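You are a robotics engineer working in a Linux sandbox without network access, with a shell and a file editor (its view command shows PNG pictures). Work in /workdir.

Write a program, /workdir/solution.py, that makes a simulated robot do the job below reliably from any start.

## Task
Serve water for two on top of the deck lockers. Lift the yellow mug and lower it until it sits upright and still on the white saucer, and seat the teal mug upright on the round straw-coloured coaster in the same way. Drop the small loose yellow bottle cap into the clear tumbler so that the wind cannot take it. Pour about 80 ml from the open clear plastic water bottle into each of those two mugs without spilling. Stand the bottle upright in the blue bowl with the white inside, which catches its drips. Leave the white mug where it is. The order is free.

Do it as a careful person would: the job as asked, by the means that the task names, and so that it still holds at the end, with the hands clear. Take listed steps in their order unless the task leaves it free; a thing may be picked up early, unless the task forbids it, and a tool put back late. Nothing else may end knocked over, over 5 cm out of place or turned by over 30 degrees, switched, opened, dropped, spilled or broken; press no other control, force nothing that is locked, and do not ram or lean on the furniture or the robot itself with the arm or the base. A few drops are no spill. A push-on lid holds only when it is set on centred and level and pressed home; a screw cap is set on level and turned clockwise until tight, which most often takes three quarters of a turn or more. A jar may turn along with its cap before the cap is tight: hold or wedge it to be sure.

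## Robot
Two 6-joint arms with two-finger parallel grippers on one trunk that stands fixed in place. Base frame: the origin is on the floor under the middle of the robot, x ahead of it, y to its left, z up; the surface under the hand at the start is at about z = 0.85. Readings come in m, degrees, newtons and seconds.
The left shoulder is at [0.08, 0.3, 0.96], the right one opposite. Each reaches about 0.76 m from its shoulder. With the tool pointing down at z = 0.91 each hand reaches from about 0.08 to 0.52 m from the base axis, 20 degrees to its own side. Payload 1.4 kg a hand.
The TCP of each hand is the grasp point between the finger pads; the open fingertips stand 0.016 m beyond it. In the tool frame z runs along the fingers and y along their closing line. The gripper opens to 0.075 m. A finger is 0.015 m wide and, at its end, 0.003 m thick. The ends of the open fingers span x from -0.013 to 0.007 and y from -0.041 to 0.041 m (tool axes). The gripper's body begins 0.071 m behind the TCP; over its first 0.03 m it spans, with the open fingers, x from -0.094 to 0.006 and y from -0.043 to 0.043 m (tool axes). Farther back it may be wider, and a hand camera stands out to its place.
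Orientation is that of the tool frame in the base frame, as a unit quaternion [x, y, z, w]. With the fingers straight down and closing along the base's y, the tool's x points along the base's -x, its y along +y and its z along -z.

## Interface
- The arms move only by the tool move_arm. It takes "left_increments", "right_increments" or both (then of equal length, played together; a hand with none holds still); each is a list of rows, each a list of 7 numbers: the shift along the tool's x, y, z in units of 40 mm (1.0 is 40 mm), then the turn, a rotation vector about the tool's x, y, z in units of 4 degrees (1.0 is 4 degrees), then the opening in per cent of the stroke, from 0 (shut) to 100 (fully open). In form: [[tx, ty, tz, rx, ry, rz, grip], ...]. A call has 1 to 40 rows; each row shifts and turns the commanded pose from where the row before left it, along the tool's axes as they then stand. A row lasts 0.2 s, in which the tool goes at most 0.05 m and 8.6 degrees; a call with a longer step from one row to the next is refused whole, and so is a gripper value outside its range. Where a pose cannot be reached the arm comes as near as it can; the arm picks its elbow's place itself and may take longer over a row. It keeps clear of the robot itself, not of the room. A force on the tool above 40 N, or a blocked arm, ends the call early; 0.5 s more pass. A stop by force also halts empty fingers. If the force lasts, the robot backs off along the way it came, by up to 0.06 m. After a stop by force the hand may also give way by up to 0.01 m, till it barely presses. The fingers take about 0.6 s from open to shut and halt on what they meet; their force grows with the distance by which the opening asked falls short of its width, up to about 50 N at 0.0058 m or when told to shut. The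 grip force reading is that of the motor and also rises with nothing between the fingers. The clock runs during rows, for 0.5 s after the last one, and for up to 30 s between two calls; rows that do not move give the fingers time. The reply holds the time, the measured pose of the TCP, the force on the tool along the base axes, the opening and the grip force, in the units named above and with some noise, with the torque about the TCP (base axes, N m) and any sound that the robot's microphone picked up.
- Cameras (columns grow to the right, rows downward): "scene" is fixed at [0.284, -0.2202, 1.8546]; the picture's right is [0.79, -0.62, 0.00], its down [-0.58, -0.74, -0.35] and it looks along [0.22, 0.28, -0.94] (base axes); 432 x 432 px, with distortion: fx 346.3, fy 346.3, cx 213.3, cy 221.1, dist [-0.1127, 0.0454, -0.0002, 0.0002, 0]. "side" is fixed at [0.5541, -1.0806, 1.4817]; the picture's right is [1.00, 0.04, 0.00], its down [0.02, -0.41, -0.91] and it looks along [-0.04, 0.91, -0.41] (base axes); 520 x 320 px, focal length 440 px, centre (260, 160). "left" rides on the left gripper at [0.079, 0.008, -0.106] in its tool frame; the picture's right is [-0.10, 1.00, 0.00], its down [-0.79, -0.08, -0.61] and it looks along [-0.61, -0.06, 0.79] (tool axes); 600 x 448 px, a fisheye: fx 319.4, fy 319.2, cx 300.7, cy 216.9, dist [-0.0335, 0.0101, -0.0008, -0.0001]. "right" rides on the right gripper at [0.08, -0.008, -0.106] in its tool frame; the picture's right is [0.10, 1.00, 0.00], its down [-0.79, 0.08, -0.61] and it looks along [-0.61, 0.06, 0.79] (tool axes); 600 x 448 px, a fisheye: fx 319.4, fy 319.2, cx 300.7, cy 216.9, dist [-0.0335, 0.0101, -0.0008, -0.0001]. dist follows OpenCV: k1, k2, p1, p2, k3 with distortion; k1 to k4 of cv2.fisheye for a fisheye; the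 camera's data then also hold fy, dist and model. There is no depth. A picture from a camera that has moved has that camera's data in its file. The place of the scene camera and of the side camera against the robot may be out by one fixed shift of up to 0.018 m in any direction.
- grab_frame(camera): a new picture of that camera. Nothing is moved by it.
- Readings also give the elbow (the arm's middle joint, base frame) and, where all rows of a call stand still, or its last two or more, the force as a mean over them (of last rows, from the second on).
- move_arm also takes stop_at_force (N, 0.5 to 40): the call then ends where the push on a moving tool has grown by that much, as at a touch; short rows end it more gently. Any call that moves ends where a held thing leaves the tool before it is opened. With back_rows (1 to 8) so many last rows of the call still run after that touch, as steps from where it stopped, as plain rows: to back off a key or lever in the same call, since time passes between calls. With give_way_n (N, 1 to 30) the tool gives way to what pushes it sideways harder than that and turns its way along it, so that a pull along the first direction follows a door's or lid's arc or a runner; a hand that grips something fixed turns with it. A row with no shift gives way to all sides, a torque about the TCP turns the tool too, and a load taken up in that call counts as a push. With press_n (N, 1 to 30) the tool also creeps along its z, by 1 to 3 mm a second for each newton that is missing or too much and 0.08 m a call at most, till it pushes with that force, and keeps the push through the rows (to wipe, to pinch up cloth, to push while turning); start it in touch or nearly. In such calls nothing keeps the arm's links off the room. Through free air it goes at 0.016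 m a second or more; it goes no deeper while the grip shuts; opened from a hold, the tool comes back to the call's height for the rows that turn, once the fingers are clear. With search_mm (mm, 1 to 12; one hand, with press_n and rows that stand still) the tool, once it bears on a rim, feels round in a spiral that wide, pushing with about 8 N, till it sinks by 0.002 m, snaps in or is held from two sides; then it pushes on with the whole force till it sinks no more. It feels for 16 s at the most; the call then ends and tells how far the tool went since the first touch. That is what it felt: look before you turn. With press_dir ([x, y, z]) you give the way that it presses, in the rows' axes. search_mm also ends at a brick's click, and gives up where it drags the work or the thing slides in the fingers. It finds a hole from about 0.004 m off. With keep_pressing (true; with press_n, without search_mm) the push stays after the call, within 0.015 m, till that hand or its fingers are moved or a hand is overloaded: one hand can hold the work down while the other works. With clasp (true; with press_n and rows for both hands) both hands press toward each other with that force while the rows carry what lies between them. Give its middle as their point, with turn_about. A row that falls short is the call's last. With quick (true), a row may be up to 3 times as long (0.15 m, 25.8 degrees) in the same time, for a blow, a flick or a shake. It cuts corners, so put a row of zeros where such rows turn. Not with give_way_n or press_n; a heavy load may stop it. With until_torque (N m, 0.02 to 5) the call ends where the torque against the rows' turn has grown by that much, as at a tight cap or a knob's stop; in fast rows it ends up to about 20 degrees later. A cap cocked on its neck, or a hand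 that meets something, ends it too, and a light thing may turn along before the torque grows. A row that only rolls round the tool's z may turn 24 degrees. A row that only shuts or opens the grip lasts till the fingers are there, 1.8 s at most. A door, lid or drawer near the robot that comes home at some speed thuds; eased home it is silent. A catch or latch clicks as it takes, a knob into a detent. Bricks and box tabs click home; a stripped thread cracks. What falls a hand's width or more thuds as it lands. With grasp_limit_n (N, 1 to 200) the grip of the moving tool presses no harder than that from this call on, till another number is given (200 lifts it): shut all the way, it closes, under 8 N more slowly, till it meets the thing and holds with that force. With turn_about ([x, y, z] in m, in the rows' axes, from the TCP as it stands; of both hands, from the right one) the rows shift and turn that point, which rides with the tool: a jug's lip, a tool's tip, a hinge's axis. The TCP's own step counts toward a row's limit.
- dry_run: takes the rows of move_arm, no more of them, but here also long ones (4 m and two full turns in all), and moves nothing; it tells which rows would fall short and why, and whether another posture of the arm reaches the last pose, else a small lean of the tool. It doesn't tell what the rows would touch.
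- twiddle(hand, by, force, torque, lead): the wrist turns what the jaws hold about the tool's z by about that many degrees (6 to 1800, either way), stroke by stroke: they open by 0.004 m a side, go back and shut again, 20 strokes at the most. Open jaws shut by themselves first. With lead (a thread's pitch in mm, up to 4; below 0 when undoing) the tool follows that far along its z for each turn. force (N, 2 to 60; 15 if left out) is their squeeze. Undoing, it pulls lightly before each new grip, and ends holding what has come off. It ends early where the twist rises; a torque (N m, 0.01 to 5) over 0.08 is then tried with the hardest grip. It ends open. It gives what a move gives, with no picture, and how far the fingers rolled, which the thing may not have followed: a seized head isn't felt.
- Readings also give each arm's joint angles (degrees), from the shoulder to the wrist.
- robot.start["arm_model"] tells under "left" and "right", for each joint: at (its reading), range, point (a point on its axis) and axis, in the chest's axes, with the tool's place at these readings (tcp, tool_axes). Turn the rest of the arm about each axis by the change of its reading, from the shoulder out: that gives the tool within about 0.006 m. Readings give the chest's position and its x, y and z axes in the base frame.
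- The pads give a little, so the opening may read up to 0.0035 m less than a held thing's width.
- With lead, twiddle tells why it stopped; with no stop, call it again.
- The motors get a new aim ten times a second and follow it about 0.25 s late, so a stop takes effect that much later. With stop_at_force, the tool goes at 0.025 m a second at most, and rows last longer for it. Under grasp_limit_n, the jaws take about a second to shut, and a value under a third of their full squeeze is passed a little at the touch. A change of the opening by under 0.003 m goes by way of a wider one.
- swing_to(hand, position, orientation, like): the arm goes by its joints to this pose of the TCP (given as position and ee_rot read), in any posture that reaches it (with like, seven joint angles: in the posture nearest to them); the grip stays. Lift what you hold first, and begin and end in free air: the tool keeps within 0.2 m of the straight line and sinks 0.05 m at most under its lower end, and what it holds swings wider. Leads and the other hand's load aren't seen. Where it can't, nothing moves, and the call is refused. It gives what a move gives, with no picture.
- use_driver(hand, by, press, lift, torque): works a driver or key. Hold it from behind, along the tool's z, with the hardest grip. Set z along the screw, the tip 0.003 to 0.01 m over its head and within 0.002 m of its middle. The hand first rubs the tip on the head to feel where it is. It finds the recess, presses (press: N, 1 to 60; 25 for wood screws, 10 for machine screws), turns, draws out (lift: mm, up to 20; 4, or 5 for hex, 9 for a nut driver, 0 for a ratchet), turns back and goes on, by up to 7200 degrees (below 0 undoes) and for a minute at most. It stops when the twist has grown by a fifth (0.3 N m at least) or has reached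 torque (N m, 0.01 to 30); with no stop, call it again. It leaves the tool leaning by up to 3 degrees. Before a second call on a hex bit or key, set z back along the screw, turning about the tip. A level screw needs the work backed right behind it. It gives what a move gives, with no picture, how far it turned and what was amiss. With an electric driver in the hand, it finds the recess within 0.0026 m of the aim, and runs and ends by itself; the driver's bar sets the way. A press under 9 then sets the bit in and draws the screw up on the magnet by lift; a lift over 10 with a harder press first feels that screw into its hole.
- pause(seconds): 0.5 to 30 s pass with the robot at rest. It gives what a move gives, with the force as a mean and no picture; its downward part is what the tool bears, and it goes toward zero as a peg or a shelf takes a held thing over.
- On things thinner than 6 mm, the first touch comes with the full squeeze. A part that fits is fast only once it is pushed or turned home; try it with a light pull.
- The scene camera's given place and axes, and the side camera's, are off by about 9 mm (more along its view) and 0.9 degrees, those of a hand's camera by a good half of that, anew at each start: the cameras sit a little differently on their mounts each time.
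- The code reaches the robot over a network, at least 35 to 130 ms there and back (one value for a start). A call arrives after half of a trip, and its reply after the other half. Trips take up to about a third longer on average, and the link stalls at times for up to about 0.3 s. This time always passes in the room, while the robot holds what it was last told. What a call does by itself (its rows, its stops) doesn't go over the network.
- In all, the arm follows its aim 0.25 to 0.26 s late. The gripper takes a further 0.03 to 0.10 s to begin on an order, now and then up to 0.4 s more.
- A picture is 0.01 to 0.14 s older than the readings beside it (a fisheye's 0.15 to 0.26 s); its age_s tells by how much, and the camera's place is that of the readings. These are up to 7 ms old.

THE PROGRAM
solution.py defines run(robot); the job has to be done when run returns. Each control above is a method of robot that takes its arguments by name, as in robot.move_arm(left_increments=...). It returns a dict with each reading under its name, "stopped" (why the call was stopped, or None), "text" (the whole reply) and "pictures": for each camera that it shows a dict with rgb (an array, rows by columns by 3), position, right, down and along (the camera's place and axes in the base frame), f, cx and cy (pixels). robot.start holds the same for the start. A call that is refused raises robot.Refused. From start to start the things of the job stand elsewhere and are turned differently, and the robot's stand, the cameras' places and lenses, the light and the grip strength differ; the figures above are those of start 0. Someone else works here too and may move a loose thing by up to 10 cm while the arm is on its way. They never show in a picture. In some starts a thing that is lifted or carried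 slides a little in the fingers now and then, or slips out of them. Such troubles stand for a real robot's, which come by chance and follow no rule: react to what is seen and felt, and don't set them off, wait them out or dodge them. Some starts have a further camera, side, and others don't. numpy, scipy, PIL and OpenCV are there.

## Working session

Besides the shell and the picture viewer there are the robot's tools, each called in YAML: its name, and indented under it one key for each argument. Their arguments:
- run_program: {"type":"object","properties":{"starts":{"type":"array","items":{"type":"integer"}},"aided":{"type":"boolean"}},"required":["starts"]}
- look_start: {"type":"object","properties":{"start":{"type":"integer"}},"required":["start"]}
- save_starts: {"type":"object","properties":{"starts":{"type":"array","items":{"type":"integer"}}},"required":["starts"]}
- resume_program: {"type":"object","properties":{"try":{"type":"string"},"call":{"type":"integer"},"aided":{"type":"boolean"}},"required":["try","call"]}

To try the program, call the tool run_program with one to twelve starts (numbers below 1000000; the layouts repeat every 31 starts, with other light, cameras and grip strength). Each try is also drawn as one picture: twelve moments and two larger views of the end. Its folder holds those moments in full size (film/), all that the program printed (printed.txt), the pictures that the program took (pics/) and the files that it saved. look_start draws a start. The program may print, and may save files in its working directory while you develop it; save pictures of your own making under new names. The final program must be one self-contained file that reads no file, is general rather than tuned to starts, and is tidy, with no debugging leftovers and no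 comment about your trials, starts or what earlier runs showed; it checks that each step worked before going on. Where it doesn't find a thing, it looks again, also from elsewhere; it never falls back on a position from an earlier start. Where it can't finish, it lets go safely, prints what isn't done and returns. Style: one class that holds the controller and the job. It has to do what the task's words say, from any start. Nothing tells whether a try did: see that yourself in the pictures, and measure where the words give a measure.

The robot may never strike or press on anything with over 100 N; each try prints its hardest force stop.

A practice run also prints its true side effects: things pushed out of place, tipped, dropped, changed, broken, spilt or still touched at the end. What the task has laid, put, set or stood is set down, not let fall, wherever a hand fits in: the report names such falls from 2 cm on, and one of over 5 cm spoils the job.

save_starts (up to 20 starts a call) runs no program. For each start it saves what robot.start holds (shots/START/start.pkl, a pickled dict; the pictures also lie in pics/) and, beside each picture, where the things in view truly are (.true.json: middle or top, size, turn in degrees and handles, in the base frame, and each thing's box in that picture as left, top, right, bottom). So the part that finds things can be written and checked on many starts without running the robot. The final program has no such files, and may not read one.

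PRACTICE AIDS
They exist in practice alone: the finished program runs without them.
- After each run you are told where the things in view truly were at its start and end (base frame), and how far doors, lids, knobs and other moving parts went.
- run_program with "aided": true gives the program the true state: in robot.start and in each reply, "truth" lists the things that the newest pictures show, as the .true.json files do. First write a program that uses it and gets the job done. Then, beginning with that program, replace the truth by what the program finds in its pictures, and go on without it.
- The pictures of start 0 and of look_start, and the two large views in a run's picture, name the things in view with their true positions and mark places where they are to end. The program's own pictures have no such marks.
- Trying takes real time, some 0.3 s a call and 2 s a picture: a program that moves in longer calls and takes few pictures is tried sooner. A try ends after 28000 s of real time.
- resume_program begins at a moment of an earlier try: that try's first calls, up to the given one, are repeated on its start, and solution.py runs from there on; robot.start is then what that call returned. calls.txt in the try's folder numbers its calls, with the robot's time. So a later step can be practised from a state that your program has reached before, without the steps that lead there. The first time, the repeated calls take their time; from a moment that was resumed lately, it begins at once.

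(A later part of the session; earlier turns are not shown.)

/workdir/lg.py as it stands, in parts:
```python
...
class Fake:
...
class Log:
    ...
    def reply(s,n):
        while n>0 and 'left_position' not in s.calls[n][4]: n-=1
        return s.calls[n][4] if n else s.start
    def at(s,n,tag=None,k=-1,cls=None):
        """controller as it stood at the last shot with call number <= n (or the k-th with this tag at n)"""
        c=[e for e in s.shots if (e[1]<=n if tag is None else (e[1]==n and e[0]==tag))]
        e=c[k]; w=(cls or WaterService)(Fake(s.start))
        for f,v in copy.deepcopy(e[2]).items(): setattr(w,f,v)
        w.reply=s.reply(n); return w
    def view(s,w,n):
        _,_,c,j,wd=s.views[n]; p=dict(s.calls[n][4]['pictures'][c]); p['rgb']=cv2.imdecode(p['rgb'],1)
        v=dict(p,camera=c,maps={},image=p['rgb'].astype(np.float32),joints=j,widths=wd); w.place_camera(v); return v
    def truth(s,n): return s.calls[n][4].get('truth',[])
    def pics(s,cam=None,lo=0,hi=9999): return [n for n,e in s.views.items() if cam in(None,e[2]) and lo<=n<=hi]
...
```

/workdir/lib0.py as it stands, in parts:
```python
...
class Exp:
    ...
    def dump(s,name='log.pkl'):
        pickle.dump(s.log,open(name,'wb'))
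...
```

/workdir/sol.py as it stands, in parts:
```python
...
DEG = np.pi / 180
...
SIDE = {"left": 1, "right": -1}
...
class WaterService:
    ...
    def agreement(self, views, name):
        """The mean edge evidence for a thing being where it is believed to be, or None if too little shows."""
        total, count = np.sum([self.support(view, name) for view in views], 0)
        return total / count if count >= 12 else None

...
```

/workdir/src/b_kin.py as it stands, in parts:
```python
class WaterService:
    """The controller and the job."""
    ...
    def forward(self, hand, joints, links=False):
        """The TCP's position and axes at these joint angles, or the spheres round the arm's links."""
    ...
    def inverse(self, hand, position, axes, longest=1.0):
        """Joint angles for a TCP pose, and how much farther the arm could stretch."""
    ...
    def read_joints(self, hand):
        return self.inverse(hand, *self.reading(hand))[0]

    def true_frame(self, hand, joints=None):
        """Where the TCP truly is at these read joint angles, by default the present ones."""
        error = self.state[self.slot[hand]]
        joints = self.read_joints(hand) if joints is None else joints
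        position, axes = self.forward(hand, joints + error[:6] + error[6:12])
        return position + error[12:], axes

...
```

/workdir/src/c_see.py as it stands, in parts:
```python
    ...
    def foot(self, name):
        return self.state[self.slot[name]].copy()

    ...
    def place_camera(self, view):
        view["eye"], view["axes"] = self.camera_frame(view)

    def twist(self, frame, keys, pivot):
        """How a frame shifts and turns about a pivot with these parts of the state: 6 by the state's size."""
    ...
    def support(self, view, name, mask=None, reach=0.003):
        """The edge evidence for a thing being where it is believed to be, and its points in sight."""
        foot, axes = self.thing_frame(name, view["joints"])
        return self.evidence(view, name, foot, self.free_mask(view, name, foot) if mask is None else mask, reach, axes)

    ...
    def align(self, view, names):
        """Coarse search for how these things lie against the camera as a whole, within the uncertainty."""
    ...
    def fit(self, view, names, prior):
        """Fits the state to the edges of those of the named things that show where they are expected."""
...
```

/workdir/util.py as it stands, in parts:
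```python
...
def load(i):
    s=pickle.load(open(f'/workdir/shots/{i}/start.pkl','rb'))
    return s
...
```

View /workdir/v/a.png

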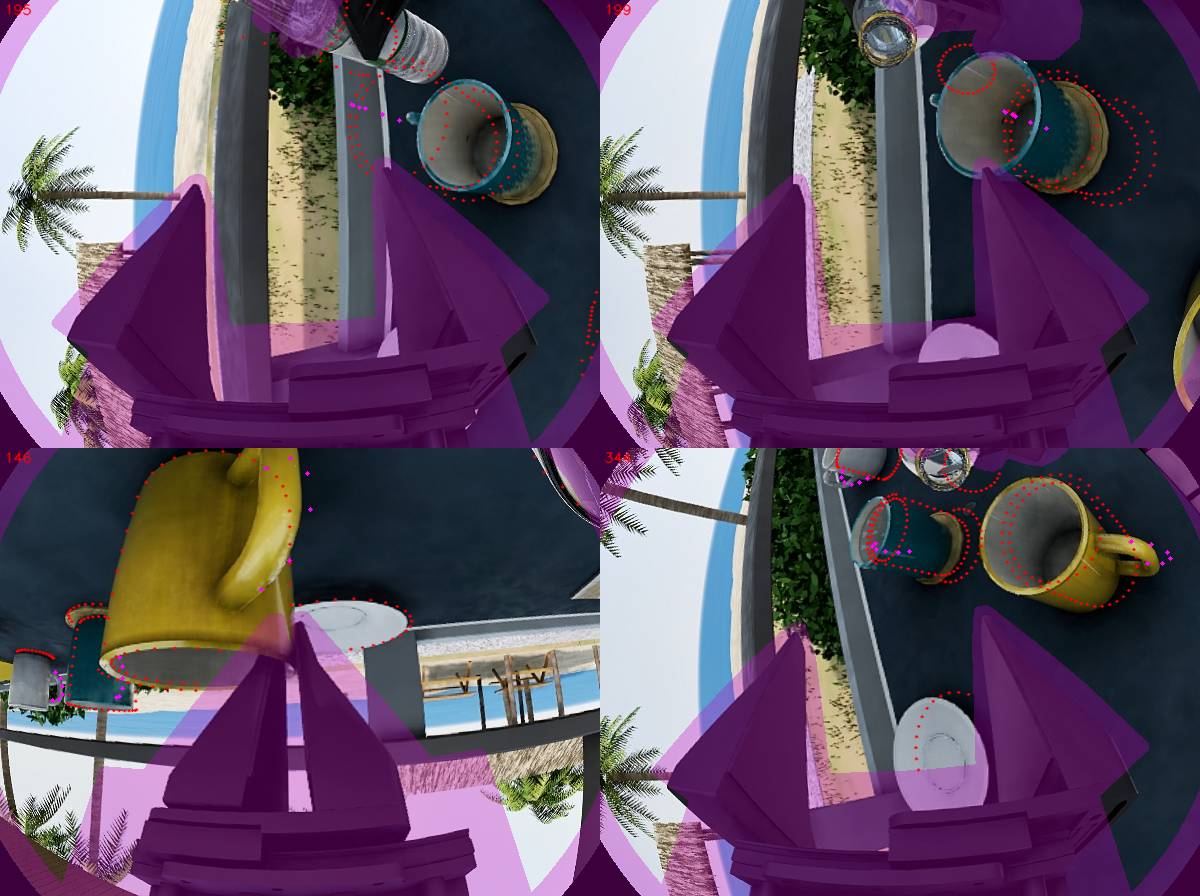

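```bash
cd /workdir && cat > t.py <<'E'
from lg import *
L=Log('009_start12')
def free(w,v,h):
    s=w.slot[h]; keep=w.state.copy(),w.covariance.copy()
    w.covariance[s,:]=0; w.covariance[:,s]=0
    w.covariance[s,s]=np.diag(np.r_[np.radians([2,4,6,6,3,3]),[1e-3]*6,[.01]*3]**2)
    for k in range(2):
        w.place_camera(v); pr=w.state.copy(); C=w.covariance.copy(); w.align(v,w.known); w.fit(v,w.known,pr)
        ag=[w.agreement([v],n) for n in w.known]; 
        if np.mean([a for a in ag if a is not None])>.5: break
        w.state=pr;w.covariance=C
    p,B=w.true_frame(h,v['joints'][h]); pr,Br=w.forward(h,v['joints'][h])
    out=(np.degrees(v['joints'][h]),np.degrees(w.inverse(h,p,B)[0]),'dp',(p-pr)*1000,'dR',np.degrees(Rotation.from_matrix(B@Br.T).as_rotvec()),'%.2f'%np.mean([a for a in ag if a is not None]))
    w.state,w.covariance=keep
    return out
w=L.at(194,'before')
for n in L.pics('left',190,390):
    if n in (195,199,207,221,222,225,247,248,249,250,251,252,253,254,255,256,257,258,261,323,326,339,340,341,344,346,347,348,352,384):
        v=L.view(w,n); print(n,L.reply(n)['t'],*free(w,v,'left'),flush=True)
for n in (193,194,197,202,203): r=L.reply(n); print(n,L.calls[n][2],list(L.calls[n][3]),r['t'],r['left_joint angles'],r['left_wrist_force'])
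E
OMP_NUM_THREADS=1 python t.py | sed 's/  */ /g' | cut -c1-250
```

```text
195 335.4 [ -15.1 67.2 21.3 36.8 -29. -107.3] [ -17.2 64.5 18.7 33.4 -24. -104.8] dp [ 0.6 -15.5 54.7] dR [ 1.6 -10.7 1. ] 0.83
199 342.3 [ -15.1 67.9 21.7 36.3 -28.9 -107.2] [ -17.2 57.1 41.9 23.1 -24.4 -104.6] dp [-11.3 -12.6 8.1] dR [ 2.9 -6. 0.3] 0.78
207 362.9 [-9.7 1.6 70.1 84.1 -0.1 -0.3] [-13.1 -1.1 72.8 80.3 4. 0.7] dp [ 2. -6. 4.9] dR [ 3.3 -4.5 -2.5] 0.69
225 396.5 [ -12.5 68.4 22.4 30.6 -33.8 -103.1] [-14.3 60. 38.1 20.3 -30.7 -99.5] dp [-10.1 -13. 7.4] dR [ 2.9 -5.8 -0.6] 0.74
248 447.4 [ -19.1 48.8 50.3 26.6 -11.2 -106.9] [ -20.8 48.2 49.9 25.1 -8. -104.1] dp [ -1.4 -12.1 10.9] dR [ 2.8 -4.1 -0.6] 0.55
254 453.7 [ -19.1 48.9 50.2 26.6 -11.3 -106.9] [ -23.1 42.1 61.3 17.5 -1.8 -105.8] dp [-13.9 -15.7 14.7] dR [ 3.9 -6.9 3.3] 0.75
261 463.4 [ -19.2 48.8 50.4 26.4 -11.2 -107. ] [ -20.9 47.8 50.9 24.2 -7.9 -104.3] dp [ -1.8 -11.6 11.4] dR [ 2.7 -4.3 -0.5] 0.53
323 505.5 [ -19.1 49.3 49.6 26.8 -11.4 -107. ] [ -22.3 42.6 61.1 17.3 -3.5 -107.3] dp [-11.4 -10.9 12.8] dR [ 2.2 -5.7 3.7] 0.73
326 509.3 [ -19.1 49.3 49.6 26.8 -11.4 -107. ] [ -21.3 47.6 50.5 24.8 -7.1 -104.1] dp [ -4.3 -13.6 13.4] dR [ 3.4 -4.6 -0.3] 0.56
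344 550.9 [ 1.9 57. 35.6 59.7 -59.8 -70.9] [ -0.1 50.2 46.7 50.9 -55.8 -68.3] dp [ -7.4 -13.7 -0.6] dR [ 4.2 -6.6 -1.1] 0.55
347 554.3 [ 1.8 56.9 35.8 59.6 -59.8 -70.9] [ -0.2 46.3 52.4 48.4 -54.9 -69.7] dp [-15.1 -14.1 4.5] dR [ 4.7 -6.2 -0.2] 0.68
352 562.6 [ 1.8 56.9 35.9 59.5 -59.8 -71. ] [ -0.2 50.9 45.5 51.8 -55.9 -69.1] dp [ -6.3 -14.6 -0.5] dR [ 3.9 -5.5 -0.9] 0.65
384 585.1 [ 1.8 57.1 35.5 59.8 -59.8 -70.9] [ -0.2 51.3 45. 52.1 -56. -69. ] dp [ -5.8 -14.6 -0.9] dR [ 3.8 -5.5 -1. ] 0.62
193 move_arm ['right_increments'] 328.9 [-55.2, -6.8, 0.0, 85.0, 71.3, 90.0, 0.0] [-0.9, -1.4, -1.4]
194 move_arm ['left_increments'] 335.4 [15.1, 67.1, 0.0, 21.3, 36.8, 61.1, 107.2] [6.2, -0.3, 1.2]
197 move_arm ['right_increments'] 342.3 [15.1, 67.8, 0.0, 21.9, 36.2, 61.0, 107.2] [7.4, -1.9, -0.5]
202 move_arm ['right_increments'] 351.6 [15.1, 67.6, 0.0, 22.0, 36.2, 61.0, 107.3] [7.1, -1.9, -0.5]
203 move_arm ['left_increments'] 358.1 [-54.8, -7.2, 0.0, 86.1, 70.8, 90.4, 0.5] [-1.2, -2.8, -3.5]
```

```bash
cd /workdir && cat > fm.py <<'E'
from lg import *
run=sys.argv[1]; L=Log(run); out=[]
afters=[e for e in L.shots if e[0]=='after']
for n in L.pics():
    h=L.views[n][2]
    if h not in SIDE: continue
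    e=next((e for e in afters if e[1]>=n),None)
    if e is None or e[1]>n+4: continue
    w=L.at(e[1],'after')
    if len(w.known)<3: continue
    v=L.view(w,n)
    if out and out[-1]['hand']==h and np.abs(out[-1]['q']-v['joints'][h]).max()<3*DEG: continue
    off=[np.array(u['centre'][:2])-w.foot(nm)[:2] for k in range(n-30,n+30) if k in L.calls for u in L.truth(k) for nm in [{'saucer':'saucer','bowl':'bowl','woven coaster':'coaster'}.get(u['name'])] if nm in w.known]
    off=np.r_[np.median(off,0),0] if off else np.zeros(3)
    s=w.slot[h]; best=None; st=w.state.copy()
    C=np.eye(len(st))*1e-10; C[s,s]=np.diag(np.r_[np.radians([.01,.01,.01,2.5,2,2]),[1e-4]*6,[.009]*3]**2)
    for k in range(3):
        w.state=st.copy(); w.covariance=C.copy(); w.place_camera(v)
        if k: w.align(v,w.known)
        w.fit(v,w.known,st.copy())
        S=[w.support(v,m) for m in w.known]; S=[x for x in S if x[1]>=12]
        if len(S)<2: break
        sc=sum(x[0] for x in S)/sum(x[1] for x in S)
        if best is None or sc>best[0]:
            p,B=w.true_frame(h,v['joints'][h]); J=w.twist(lambda:w.true_frame(h,v['joints'][h]),[h],p)
            best=(sc,len(S),p+off,B,J@w.covariance@J.T)
        if sc>.75: break
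    if best and best[0]>.55: out.append(dict(n=n,hand=h,q=v['joints'][h],score=best[0],things=best[1],p=best[2],B=best[3],C=best[4],W=w.weight[h]))
pickle.dump(out,open('fm_%s.pkl'%run,'wb')); print(run,len(out))
E
export OMP_NUM_THREADS=1; (python fm.py 009_start12; python fm.py 009_start1) & (python fm.py 009_start0; python fm.py 009_start24); wait
```

```text
009_start12 56
009_start0 63
009_start1 60
009_start24 66
```

```bash
cd /workdir && cat > fm2.py <<'E'
from lg import *
w=WaterService(Fake(Log('009_start0').start))
def jac(h,q):
    p,B=w.forward(h,q); J=np.zeros((6,6))
    for i in range(6):
        p2,B2=w.forward(h,q+1e-5*np.eye(6)[i]); J[:,i]=np.r_[p2-p,Rotation.from_matrix(B2@B.T).as_rotvec()]/1e-5
    return p,B,J
for run in ('009_start0','009_start1','009_start12','009_start24'):
  D=pickle.load(open('fm_%s.pkl'%run,'rb'))
  for h in SIDE:
    R=[d for d in D if d['hand']==h and d['q'][2]>30*DEG and d['things']>=3 and d['score']>.62]
    res={}
    for model in ('joint+shift','rot+shift','rot+shift+lam','joint+shift+toolshift','rot+toolshift+shift'):
        A=[];b=[];Wt=[]
        for d in R:
            p,B,J=jac(h,d['q']); y=np.r_[d['p']-p,Rotation.from_matrix(d['B']@B.T).as_rotvec()]
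            I=np.r_[np.eye(3),np.zeros((3,3))]; Jr=J*np.r_[0,0,0,1,1,1][:,None]; Jp=J-Jr; T=np.r_[B,np.zeros((3,3))]
            M={'joint+shift':[J,I],'rot+shift':[Jr,I],'rot+shift+lam':[Jr,I,Jp],'joint+shift+toolshift':[J,I,T],'rot+toolshift+shift':[Jr,I,T]}[model]
            A.append(np.concatenate(M,1)); b.append(y); Wt.append(np.linalg.inv(np.linalg.cholesky(d['C']+np.diag(np.r_[[.0015]*3,[.4*DEG]*3]**2))))
        A,b,Wt=map(np.array,(A,b,Wt)); X=(Wt@A).reshape(-1,A.shape[2]); Y=(Wt@b[...,None]).ravel()
        x=np.linalg.solve(X.T@X+np.eye(X.shape[1])/.05**2,X.T@Y); r=b-A@x
        print('%s %-5s n%d %-22s chi %.2f pos'%(run,h,len(R),model,np.sqrt(np.mean((Y-X@x)**2))),r[:,:3].std(0)*1000,'rot',np.degrees(r[:,3:].std(0)),np.degrees(x[:6]),x[6:9]*1000,np.degrees(x[9:]) if 'lam' in model else x[9:]*1000)
E
OMP_NUM_THREADS=1 python fm2.py | sed 's/  */ /g;s/009_start//' | cut -c1-190
```

```text
0 left n24 joint+shift chi 0.70 pos [1.1 1.6 1.4] rot [0.3 0.3 0.2] [ 0.9 0.7 -0.9 -1.7 -1. -2.4] [-10.2 -2.1 -0.7] []
0 left n24 rot+shift chi 1.10 pos [1.1 3.7 1.5] rot [0.3 0.3 0.2] [ 0.6 -0.7 -0.7 -0.7 -0.9 -2.6] [-0.2 -0.5 2. ] []
0 left n24 rot+shift+lam chi 0.65 pos [0.8 1.4 1.6] rot [0.3 0.3 0.2] [ 0.6 -0.7 -0.7 -0.7 -0.9 -2.7] [-7.4 -0.7 1.3] [ 0.8 0.8 -0.8 -1.1 -1.3 -2.9]
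0 left n24 joint+shift+toolshift chi 0.62 pos [1. 1.3 1.3] rot [0.3 0.3 0.2] [ 0.6 0.4 -0.6 -1.8 -0.9 -2.6] [-7.9 -1.3 -3.9] [-0.4 -0.3 -3.3]
0 left n24 rot+toolshift+shift chi 0.76 pos [1.5 1.6 1.6] rot [0.3 0.3 0.2] [ 0.5 -0.7 -0.7 -0.7 -0.8 -2.8] [-2.6 2. -0. ] [-3.4 -3.7 -0.8]
0 right n11 joint+shift chi 0.75 pos [1.6 1.1 0.9] rot [0.4 0.4 0.3] [ 0.3 0.8 0.4 -2.3 -1.1 0.9] [-5.2 -0.6 4.5] []
0 right n11 rot+shift chi 1.12 pos [2.1 2.2 2.6] rot [0.4 0.4 0.3] [ 0.8 -0.4 -0.4 -0.4 -1.3 1.2] [-0.6 3.4 0.7] []
0 right n11 rot+shift+lam chi 0.72 pos [1.4 1. 1. ] rot [0.4 0.4 0.3] [ 0.6 -0.4 -0.4 -0.4 -1.3 1.1] [-4.6 1.6 7.7] [ 0.4 1. 0.5 -1.9 -1.4 -1.1]
0 right n11 joint+shift+toolshift chi 0.71 pos [1.5 1. 0.7] rot [0.4 0.4 0.3] [ 0.5 0.8 1.1 -3. -1.2 1.1] [-5.2 2.5 13.7] [ 5.7 -4.1 3.3]
0 right n11 rot+toolshift+shift chi 0.90 pos [1.5 1.2 2. ] rot [0.4 0.4 0.3] [ 0.7 -0.4 -0.4 -0.4 -1.3 1.2] [-6.3 -0.8 -4.9] [-9.4 0.3 1.7]
1 left n25 joint+shift chi 0.63 pos [1.3 1.2 1.1] rot [0.2 0.2 0.3] [-0.4 0.1 -0.4 0.3 0.1 -2. ] [ 2.7 4.5 -2.2] []
1 left n25 rot+shift chi 0.72 pos [1.4 1.7 1.2] rot [0.2 0.2 0.3] [-0.2 0. 0. 0. 0.1 -1.8] [ 2.7 1.1 -1.1] []
1 left n25 rot+shift+lam chi 0.62 pos [1.2 1.1 1.1] rot [0.2 0.2 0.3] [-0.2 0. 0. 0. 0.1 -1.9] [ 4.1 5.4 -2.1] [-0.5 0.1 -0.4 0.6 -0.2 -1.1]
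1 left n25 joint+shift+toolshift chi 0.62 pos [1.2 1.2 1.2] rot [0.2 0.2 0.3] [-0.4 0.1 -0.6 0.5 0.1 -2. ] [ 3.6 3.4 -4.1] [-0.1 0.6 -1.4]
1 left n25 rot+toolshift+shift chi 0.68 pos [1.4 1.4 1.2] rot [0.2 0.2 0.3] [-0.2 0. 0. 0. 0.1 -1.9] [ 2.4 1.6 -1.9] [-0.3 -1.2 -0.5]
1 right n9 joint+shift chi 0.56 pos [0.8 1.6 0.8] rot [0.4 0.2 0.3] [-1.3 0.1 1.1 -5. 2.5 4.8] [-17.9 2.6 6.9] []
1 right n9 rot+shift chi 1.16 pos [3.2 1.9 2.7] rot [0.4 0.2 0.3] [-1.2 -1.3 -1.3 -1.3 2.3 4.9] [-6.8 7.2 11.8] []
1 right n9 rot+shift+lam chi 0.56 pos [0.8 1.5 0.9] rot [0.4 0.2 0.3] [-1.2 -1.3 -1.3 -1.3 2.4 4.9] [-11.4 1.1 8.5] [-0.8 -0.6 1.8 -4.2 3.6 0.8]
1 right n9 joint+shift+toolshift chi 0.44 pos [0.5 1. 0.5] rot [0.4 0.2 0.3] [-1.2 0.7 1.3 -5.8 2.3 4.9] [-23. -0.8 18.1] [3. 1.2 7.3]
1 right n9 rot+toolshift+shift chi 0.68 pos [0.8 1.8 1.5] rot [0.4 0.2 0.3] [-1.4 -1.3 -1.3 -1.3 2.5 4.8] [-11. -5.9 1.8] [-13.5 10.6 1.1]
12 left n17 joint+shift chi 1.24 pos [1.3 1.6 3.5] rot [0.4 0.6 0.1] [-0.8 -1.5 1.5 -3.9 2.7 3.4] [-7.5 -5.5 -1.6] []
12 left n17 rot+shift chi 1.85 pos [3.6 4. 5.2] rot [0.3 0.7 0.2] [-1.2 -1.4 -1.4 -1.4 2.9 3. ] [ 0.3 -3.6 5.4] []
12 left n17 rot+shift+lam chi 1.16 pos [1.3 1.7 3.1] rot [0.4 0.6 0.1] [-0.7 -1.3 -1.3 -1.3 2.7 3.4] [-4.8 -0.4 -0.1] [-1. -1.1 1.1 -3.1 1.4 2.5]
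12 left n17 joint+shift+toolshift chi 1.20 pos [1.4 1.2 3.4] rot [0.4 0.6 0.1] [-0.7 -1.1 1.2 -4. 2.6 3.5] [-11. -3. 1.8] [-0.6 -1.9 3.7]
12 left n17 rot+toolshift+shift chi 1.50 pos [2.8 2.3 4. ] rot [0.3 0.6 0.1] [-0.9 -1.3 -1.3 -1.3 2.8 3.3] [-5.7 -2.2 11.6] [-2.6 2.6 9.1]
12 right n8 joint+shift chi 0.70 pos [1.1 1.3 1.6] rot [0.4 0.3 0.2] [ 0.6 0.2 1. 1.7 -2.9 0.7] [8.7 5.1 3.3] []
12 right n8 rot+shift chi 1.06 pos [1.8 2.2 2.7] rot [0.3 0.3 0.2] [-0.2 1. 1. 1. -2.4 0.2] [ 3.5 -1.7 -9.3] []
12 right n8 rot+shift+lam chi 0.65 pos [1.1 1.1 1.4] rot [0.4 0.3 0.2] [-0.1 1. 1. 1. -2.4 0.2] [8.8 4.1 0.8] [ 0.7 -0.1 1.1 1.3 -2.9 -0.2]
12 right n8 joint+shift+toolshift chi 0.66 pos [1. 1.2 1.3] rot [0.4 0.3 0.2] [ 0.5 -0.2 2. 1.2 -2.9 0.6] [7.5 4.7 7.6] [-0.8 0. 4. ]
12 right n8 rot+toolshift+shift chi 0.83 pos [1.1 2.2 1.7] rot [0.3 0.3 0.2] [-0.1 1. 1. 1. -2.4 0.2] [ 6.9 1.1 -8.8] [ 3.9 -0.6 -3.6]
24 left n28 joint+shift chi 1.08 pos [1.5 1.1 2.9] rot [0.3 0.5 0.2] [ 0.9 -0.2 0.2 3. -0.5 -0.9] [13.4 -4.4 -4.5] []
24 left n28 rot+shift chi 1.58 pos [3.4 2.9 3.8] rot [0.3 0.5 0.2] [ 1.8 1. 1. 1. -1. -0.2] [ 3.5 3.2 -9.7] []
24 left n28 rot+shift+lam chi 1.05 pos [1.5 1. 2.9] rot [0.3 0.5 0.2] [ 1.4 1. 1. 1. -0.8 -0.5] [15.7 -4. -2.8] [ 0.7 -0.1 0.1 3.6 -0.4 0.1]
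24 left n28 joint+shift+toolshift chi 1.07 pos [1.6 1.1 2.9] rot [0.3 0.5 0.2] [ 0.8 -0. -0. 3. -0.4 -0.9] [14.3 -5. -5.1] [ 1.1 1. -1.5]
24 left n28 rot+toolshift+shift chi 1.16 pos [2. 1.9 2.9] rot [0.3 0.5 0.2] [ 1.4 1. 1. 1. -0.8 -0.5] [12.2 -4.2 -7. ] [10.6 5. -4.4]
24 right n19 joint+shift chi 0.53 pos [1.1 0.8 0.6] rot [0.2 0.3 0.2] [-0.9 0.6 0.1 -1.3 1.3 0. ] [-4.8 -0.3 1.6] []
24 right n19 rot+shift chi 0.59 pos [1. 1. 1.1] rot [0.2 0.3 0.2] [-1.5 -0.2 -0.2 -0.2 1.6 -0.5] [ 1.8 -0.2 -1.2] []
24 right n19 rot+shift+lam chi 0.48 pos [0.9 0.6 0.6] rot [0.2 0.3 0.2] [-1.4 -0.2 -0.2 -0.2 1.5 -0.4] [ 1.9 -5. -0.3] [-0.3 0.3 -0.3 0.1 2.3 -0. ]
24 right n19 joint+shift+toolshift chi 0.51 pos [1. 0.6 0.6] rot [0.2 0.3 0.2] [-0.8 0.7 -0.6 -0.6 1.2 0.1] [-2.2 2.1 -5.8] [-0.6 -2. -5.2]
24 right n19 rot+toolshift+shift chi 0.53 pos [1. 0.7 0.9] rot [0.2 0.3 0.2] [-1.4 -0.2 -0.2 -0.2 1.5 -0.5] [ 7.1 -9.6 -1.2] [ 2.8 10.4 -1.7]
```

```bash
cd /workdir && cat > fm3.py <<'E'
from lg import *
exec(open('fm2.py').read().split('for run in')[0])
for run in ('009_start0','009_start1','009_start12','009_start24'):
  D=pickle.load(open('fm_%s.pkl'%run,'rb')); L=Log(run); w.reply=L.start
  for h in SIDE:
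    R=[d for d in D if d['hand']==h and d['things']>=2 and d['score']>.6]
    A=[];b=[];Wt=[]
    for d in R:
        p,B,J=jac(h,d['q']); y=np.r_[d['p']-p,Rotation.from_matrix(d['B']@B.T).as_rotvec()]
        A.append(np.c_[J,np.r_[np.eye(3),np.zeros((3,3))]]); b.append(y); Wt.append((d['q'][2]>40*DEG)*np.linalg.inv(np.linalg.cholesky(d['C']+np.diag(np.r_[[.0015]*3,[.4*DEG]*3]**2))))
    A,b,Wt=map(np.array,(A,b,Wt)); X=(Wt@A).reshape(-1,A.shape[2]); Y=(Wt@b[...,None]).ravel()
    x=np.linalg.solve(X.T@X+np.eye(X.shape[1])/.04**2,X.T@Y); r=b-A@x
    q0=w.read_joints(h); print(run,h,'error at home',(jac(h,q0)[2]@x[:6])[:3]*1000+x[6:]*1000,np.degrees(x[:6]),x[6:]*1000)
    print('    ',' '.join('%.0f:%.0f'%(np.degrees(R[i]['q'][2]),r[i,2]*1000) for i in np.argsort([d['q'][2] for d in R]) if R[i]['q'][2]<62*DEG))
E
OMP_NUM_THREADS=1 python fm3.py | sed 's/  */ /g;s/009_start//' | cut -c1-230
```

```text
0 left error at home [ 1.2 -2.6 -1.5] [ 0.6 0.7 -0.8 -1.7 -1. -2.6] [-9.9 -0.4 -0.1]
 25:15 30:2 31:-2 31:-2 32:1 39:-0 40:-3 40:2 42:-1 46:-13 48:1 48:-3 56:0 60:5
0 right error at home [ 1.6 -1.2 -3.3] [ 0.4 0.7 0.5 -2.5 -1.2 1. ] [-4.8 -1. 4.4]
 20:3 22:2 34:0 53:-0
1 left error at home [ 3.4 1.1 -1.5] [-0.5 0.1 -0.3 0.2 0.2 -2.1] [ 2.8 5.2 -2.4]
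 14:-1 21:-2 28:-1 31:-5 33:2 48:-1 58:-1 59:-2
1 right error at home [-4.2 7.6 0.3] [-1.4 0.7 0.9 -5.3 2.7 4.9] [-20.2 2.1 10.1]
 
12 left error at home [ 2.6 2.4 -3.7] [-1. -0.9 0.7 -3.7 2.9 3.2] [-9.6 -4. -1.7]
 20:-7 21:46 22:0 22:-1 22:47 27:-5 36:15 36:-0 45:-1 45:-1 50:-1 58:2 58:-1 61:-1
12 right error at home [-4.3 0.7 -0.1] [ 0.4 0.1 1. 1.7 -2.8 0.6] [8.6 6.2 2.8]
 21:-14 22:-22 24:-7 24:-7 34:-3
24 left error at home [ 0.5 0.3 -2.4] [ 0.9 -0.1 0.4 2.7 -0.4 -0.9] [13.4 -4.2 -3.4]
 26:-3 26:-38 29:-24 29:-24 29:-22 30:-3 34:-3 56:2 56:3
24 right error at home [-0.6 -0.4 -2.3] [-0.7 0.6 0.1 -1.2 1.3 0.2] [-4. -1.2 1.4]
 49:1
```

```bash
cd /workdir && ls && wc -l src/*.py && cat src/a_const.py src/b_kin.py
```

```text
bak
d0.txt
d1.txt
dbg.py
dry.py
dryall.sh
e.py
e1.py
e2.py
e3.py
e4.py
e5.py
ed.py
feat.py
fit0.py
fm.py
fm2.py
fm3.py
fm_009_start0.pkl
fm_009_start1.pkl
fm_009_start12.pkl
fm_009_start24.pkl
k0.py
lg.py
lib0.py
mk.py
off.py
pics
r0.txt
r12.txt
rl.py
runs
shots
show.sh
sol.py
solution.py
src
start0
t.py
t1.py
t10.py
t11.py
t2.py
t3.py
t4.py
t5.py
t6.py
t7.py
t8.py
t9.py
t9b.py
util.py
v
  103 src/a_const.py
  127 src/b_kin.py
  417 src/c_see.py
  123 src/d_find.py
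  307 src/e_plan.py
  116 src/f_move.py
  393 src/g_job.py
 1586 total
"""Serves water for two on the deck lockers.

The things are tracked by fitting their outlines to the pictures.  The same filter estimates where the
cameras and the hands truly are, so every grasp and placing is aimed by sight just before it is made.
Lengths are in metres and angles in radians.  A pose is (x, y, z, azimuth, pitch, roll) of a TCP.
"""
from collections import namedtuple

import cv2
import numpy as np
from scipy.spatial.transform import Rotation

DEG = np.pi / 180
UP = np.array([0.0, 0.0, 1.0])
BALL = np.array([(np.cos(a) * np.cos(b), np.sin(a) * np.cos(b), np.sin(b))
                 for a in np.arange(8) * np.pi / 4 for b in np.arange(-2, 3) * np.pi / 4])
TOP = 0.85
SIDE = {"left": 1, "right": -1}
OTHER = {"left": "right", "right": "left"}
SCALE = np.array([1, 1, 1, 0.25, 0.25, 0.25])

# The arms.  Joints are ordered base, shoulder, elbow, wrist pitch, wrist yaw, roll.
BASE = np.array([0.06, 0.3, 0.96])
UPPER_ARM, FOREARM, WRIST = 0.264, np.array([-0.06, 0.245]), 0.074
TOOL = np.array([0.044, 0.0, 0.1663])
JOINT_RANGE = np.array([[-140, -80, 16, -88, -88, -118], [140, 115, 173, 88, 88, 118]]) * DEG
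JOINT_LOW = np.array([-120, -60, 17, -79, -82, -112]) * DEG
JOINT_HIGH = np.array([120, 110, 168, 85, 82, 112]) * DEG
# An arm reaches this far from shoulder to wrist; a pose up to SHORTFALL beyond that is taken as nearly as it goes.
LONGEST, SHORTFALL = 0.5146, 0.008
STIFFNESS = np.array([80.0, 80.0, 80.0, 10.0, 10.0, 10.0])
STROKE = 0.075
APEX = np.array([0.003, 0.0, 0.016])

# Places for a hand: azimuth and radius from its arm's base, height, pitch, and perhaps yaw and roll.
PARKED = (55, 0.3, 1.1, 60)
LOOKOUTS = [{"left": (-10, 0.3, 1.12, 66), "right": (-10, 0.3, 1.12, 66)}, {"left": (-30, 0.4, 1.13, 55)},
            {"right": (-30, 0.4, 1.13, 55)}, {"left": (0, 0.45, 1.16, 45, 0, -90), "right": (0, 0.45, 1.16, 45, 0, -90)}]

# Spheres (x, y, z, radius) round a finger, with y counted from its pad, and round the rest of a hand.
FINGER = np.array([[-0.001, 0.002, 0.009, 0.008], [-0.004, 0.007, -0.012, 0.011], [-0.008, 0.011, -0.033, 0.015],
                   [-0.011, 0.016, -0.052, 0.019], [-0.048, 0.012, -0.048, 0.020]])
PALM = np.array([[-0.012, 0.022, -0.075, 0.024], [-0.012, -0.022, -0.075, 0.024], [-0.08, 0.022, -0.072, 0.026],
                 [-0.08, -0.022, -0.072, 0.026], [-0.044, 0, -0.11, 0.035], [-0.044, 0, -0.166, 0.04],
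                 [0.015, 0, -0.117, 0.012], [0.048, 0, -0.117, 0.012], [0.083, 0, -0.115, 0.018]])
# Corners of a finger, and its two edges as the hand's camera sees them, from the tip back.
FINGER_HULL = np.array([[0.007, 0, 0.017], [-0.01, 0, 0.017], [0.007, 0.004, 0.017], [-0.066, 0, -0.04],
                        [-0.1, 0, -0.06], [0.007, 0, -0.06], [0.007, 0.034, -0.06], [0.007, 0.018, -0.022]])
FINGER_EDGES = np.array([[[-0.010, 0, 0.0049], [-0.016, 0, -0.0021], [-0.024, 0.0006, -0.0101],
                          [-0.032, 0.0013, -0.0181], [-0.040, 0.002, -0.0261]],
                         [[0.006, 0.0059, 0.0039], [0.006, 0.0073, -0.0041], [0.006, 0.0089, -0.0121],
                          [0.006, 0.0121, -0.0201], [0.006, 0.0155, -0.0281]]])

# Colour channels: weights of red, green and blue, and the step that makes a clear edge.
CHANNELS = {"yellow": ([0.5, 0.5, -1.0], 40), "teal": ([-0.6, 1.0, -0.4], 12), "white": ([0.6, 0.4, 0.0], 40),
            "red": ([1.0, 0.0, 0.0], 20), "green": ([-0.5, 1.0, -0.5], 10), "pale": ([1.0, 0.0, -0.45], 12),
            "blue": ([-0.5, -0.5, 1.0], 25)}
AGAINST_DARK = ("white", "red", "pale")

# Outlines: (kind, radius, height, channel, sign).  A "ring" is seen whole, "top" and "foot" are the arcs that
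# bound a body, "face" is an arc across its front, "side" its two flanks; sign 1 is stronger inside or above.
OUTLINES = {
    "bowl": [("ring", 0.0649, 0.0561, "red", 1), ("ring", 0.0636, 0.0566, "blue", -1)],
    "saucer": [("ring", 0.0753, 0.0189, "white", 1)],
    "yellow mug": [("top", 0.0396, 0.089, "yellow", 1), ("side", 0.038, (0.01, 0.08), "yellow", 1),
                   ("foot", 0.0365, 0.0025, "yellow", 1), ("ring", 0.0346, 0.0864, "yellow", -1)],
    "teal mug": [("top", 0.0396, 0.089, "teal", 1), ("side", 0.038, (0.01, 0.08), "teal", 1),
                 ("foot", 0.0365, 0.0025, "teal", 1), ("ring", 0.0353, 0.0869, "teal", -1)],
    "coaster": [("ring", 0.0475, 0.0024, "yellow", 1)],
    "bottle": [("side", 0.0323, (0.01, 0.135), "pale", 1), ("foot", 0.0312, 0.002, "pale", 1),
               ("face", 0.0328, 0.0617, "green", 1), ("side", 0.0328, (0.064, 0.078), "green", 1),
               ("top", 0.0164, 0.1988, "yellow", 1), ("foot", 0.0154, 0.1964, "yellow", 1)],
    "white mug": [("top", 0.0398, 0.0884, "white", 1), ("side", 0.0384, (0.01, 0.08), "white", 1),
                  ("foot", 0.0371, 0.0023, "white", 1)],
    "cap": [("top", 0.0152, 0.0112, "yellow", 1), ("foot", 0.0151, 0.0, "yellow", 1)],
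    "tumbler": [("top", 0.0378, 0.09, "pale", 1), ("side", 0.0394, (0.06, 0.088), "pale", 1),
                ("foot", 0.0384, 0.0513, "pale", 1)],
}
# Bodies as upright cylinders (radius, height).
BODIES = {"saucer": [(0.075, 0.02)], "bowl": [(0.068, 0.059)], "coaster": [(0.047, 0.005)],
          "yellow mug": [(0.039, 0.088)], "teal mug": [(0.039, 0.088)], "white mug": [(0.039, 0.088)],
          "bottle": [(0.032, 0.16), (0.02, 0.213)], "tumbler": [(0.04, 0.092)], "cap": [(0.016, 0.013)]}
# Where each thing is to end, and how high above the lockers it rests there.
SEATS = {"cap": ("tumbler", 0.008), "teal mug": ("coaster", 0.005), "yellow mug": ("saucer", 0.009),
         "bottle": ("bowl", 0.01)}
AREA = (np.array([0.61, -0.02, TOP]), (0.25, 0.57))
MUGS = ("yellow mug", "teal mug", "white mug")
HANDLE = np.array([[0.050, 0.072], [0.063, 0.069], [0.072, 0.058], [0.072, 0.044], [0.064, 0.030], [0.050, 0.022]])
# Things that the scene camera alone finds, and the edge evidence that shows a thing to be in its place.
PLAIN = ("bowl", "saucer", "yellow mug", "teal mug", "coaster", "cap")
SURE = {**dict.fromkeys(OUTLINES, 0.35), "bottle": 0.22}

# Grasps: opening, the tool's pitch (least, best, most, in degrees), range of the held width, force, weight.
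Grip = namedtuple("Grip", "opening pitches widths force weight")
GRIPS = {"cap": Grip(0.055, (45, 66, 70), (0.02, 0.036), 15, 0.0),
         "bottle": Grip(STROKE, (4, 12, 20), (0.05, 0.068), 45, 4.6),
         **dict.fromkeys(MUGS[:2], Grip(0.04, (15, 62, 62), (0.0008, 0.02), 200, 2.5))}
# A way to take a thing: the hand, the grasp, how good it is, and how high the thing must rise on its way.
Plan = namedtuple("Plan", "hand grasp merit peak")

# Pouring: millilitres to a mug, a tilt at which nothing flows, and a mug's inner radius and floor.
SERVING, DRY_TILT = 80.0, 66 * DEG
MUG_BORE, MUG_FLOOR = 0.0345, 0.007

class WaterService:
    """The controller and the job."""

    def __init__(self, robot):
        self.robot = robot
        self.reply = robot.start
        self.random = np.random.default_rng(1)
        self.fixed = [name for name in ("scene", "side") if name in robot.start["pictures"]]
        self.command = {hand: self.reading(hand) for hand in SIDE}
        self.trim = {hand: np.zeros(6) for hand in SIDE}
        self.opening = {hand: STROKE for hand in SIDE}
        self.held = {hand: None for hand in SIDE}
        self.weight = {hand: 0.0 for hand in SIDE}
        self.load_centre = {hand: np.zeros(3) for hand in SIDE}
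        self.wanted = {hand: self.read_joints(hand) for hand in SIDE}
        self.water = {"teal mug": 0.0, "yellow mug": 0.0}
        self.onset = DRY_TILT
        self.sought = list(OUTLINES)
        self.beside = {hand: None for hand in SIDE}
        self.pour_room = {}
        self.start_filter()

    # ------------------------------------------------------------------ geometry

    @staticmethod
    def turn(axis, angle):
        """Rotation matrices about the x, y or z axis."""
        angle = np.asarray(angle, float)
        matrix = np.zeros(angle.shape + (3, 3))
        i, j = (axis + 1) % 3, (axis + 2) % 3
        matrix[..., axis, axis] = 1
        matrix[..., i, i] = matrix[..., j, j] = np.cos(angle)
        matrix[..., j, i] = np.sin(angle)
        matrix[..., i, j] = -np.sin(angle)
        return matrix

    @staticmethod
    def unit(vectors):
        return vectors / (np.linalg.norm(vectors, axis=-1, keepdims=True) + 1e-12)

    @staticmethod
    def heading(azimuth):
        return np.stack([np.cos(azimuth), np.sin(azimuth), np.zeros_like(azimuth)], -1)

    def axes(self, pose):
        return self.turn(2, pose[..., 3]) @ self.turn(1, pose[..., 4] + np.pi / 2) @ self.turn(2, pose[..., 5])

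    @staticmethod
    def as_pose(position, axes):
        azimuth = np.arctan2(axes[..., 1, 2], axes[..., 0, 2])
        pitch = -np.arcsin(np.clip(axes[..., 2, 2], -1, 1))
        roll = np.arctan2(axes[..., 2, 1], -axes[..., 2, 0])
        return np.concatenate([position, np.stack([azimuth, pitch, roll], -1)], -1)

    def forward(self, hand, joints, links=False):
        """The TCP's position and axes at these joint angles, or the spheres round the arm's links."""
        base, shoulder, elbow, pitch, yaw, roll = np.moveaxis(joints, -1, 0)
        plane = self.turn(2, base)
        upper, fore = plane @ self.turn(1, shoulder), plane @ self.turn(1, shoulder + elbow)
        link = plane @ self.turn(1, shoulder + elbow + pitch - np.pi / 2)
        at_shoulder = BASE * [1, SIDE[hand], 1] + 0.02 * plane[..., 0]
        at_elbow = at_shoulder + UPPER_ARM * upper[..., 2]
        at_pitch = at_elbow + FOREARM[0] * fore[..., 0] + FOREARM[1] * fore[..., 2]
        at_wrist = at_pitch + WRIST * link[..., 0]
        if links:
            bend = at_elbow + FOREARM[0] * fore[..., 0] + 0.05 * fore[..., 2]
            centres = [at_shoulder + k * (at_elbow - at_shoulder) for k in (0.25, 0.5, 0.75, 1)]
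            centres += [bend + k * (at_pitch - bend) for k in (0, 0.25, 0.5, 0.75, 1)]
            centres = np.stack(centres + [at_wrist + 0.07 * link[..., 2]], -2)
            return centres, np.array([0.045, 0.045, 0.045, 0.055, 0.045, 0.04, 0.038, 0.038, 0.042, 0.038])
        axes = link @ self.turn(2, yaw) @ self.turn(1, np.pi / 2) @ self.turn(2, roll)
        return at_wrist + axes @ TOOL, axes

    def inverse(self, hand, position, axes, longest=1.0):
        """Joint angles for a TCP pose, and how much farther the arm could stretch."""
        wrist = position - axes @ TOOL - BASE * [1, SIDE[hand], 1]
        base = np.arctan2(wrist[..., 1], wrist[..., 0])
        local = self.turn(2, -base) @ axes
        yaw = np.arcsin(np.clip(local[..., 1, 2], -1, 1))
        dip = np.arctan2(-local[..., 2, 2], local[..., 0, 2])
        roll = np.arctan2(local[..., 1, 0], local[..., 1, 1])
        out = np.hypot(wrist[..., 0], wrist[..., 1]) - 0.02 - WRIST * np.cos(dip)
        rise = wrist[..., 2] + WRIST * np.sin(dip)
        fore, span = np.hypot(*FOREARM), np.hypot(out, rise)
        cosine = (np.minimum(span, longest) ** 2 - UPPER_ARM ** 2 - fore ** 2) / (2 * UPPER_ARM * fore)
        bend = np.arccos(np.clip(cosine, -1, 1))
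        shoulder = np.arctan2(out, rise) - np.arctan2(fore * np.sin(bend), UPPER_ARM + fore * np.cos(bend))
        elbow = bend + np.arctan2(-FOREARM[0], FOREARM[1])
        joints = np.stack([base, shoulder, elbow, dip + np.pi / 2 - shoulder - elbow, yaw, roll], -1)
        return joints, longest - span

    def reading(self, hand):
        return np.array(self.reply[hand + "_position"]), Rotation.from_quat(self.reply[hand + "_ee_rot"]).as_matrix()

    def read_joints(self, hand):
        return self.inverse(hand, *self.reading(hand))[0]

    def true_frame(self, hand, joints=None):
        """Where the TCP truly is at these read joint angles, by default the present ones."""
        error = self.state[self.slot[hand]]
        joints = self.read_joints(hand) if joints is None else joints
        position, axes = self.forward(hand, joints + error[:6] + error[6:12])
        return position + error[12:], axes

    def true_pose(self, hand):
        return self.as_pose(*self.true_frame(hand))

    def joints_for(self, hand, pose):
        """The joint readings at which the TCP truly has this pose, and their room (negative: out of reach).
        Neither the arm as it is read nor the arm as it truly stands may be stretched out."""
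        error = self.state[self.slot[hand]]
        outward = self.unit(pose[..., :2] - BASE[:2] * [1, SIDE[hand]])
        longest = LONGEST - np.maximum(0, outward @ error[12:14] + 0.003)
        joints, spare = self.inverse(hand, pose[..., :3] - error[12:], self.axes(pose), longest)
        joints = joints - error[:6] - error[6:12]
        return joints, np.minimum(5 * (spare + SHORTFALL), np.minimum(joints - JOINT_LOW, JOINT_HIGH - joints).min(-1))

    @staticmethod
    def both_fingers(points, opening):
        """Points given from one pad, as they lie on the two fingers."""
        moved = np.array(points, float)
        moved[..., 1] += opening / 2
        mirrored = moved.copy()
        mirrored[..., 1] *= -1
        return np.concatenate([moved, mirrored])
```

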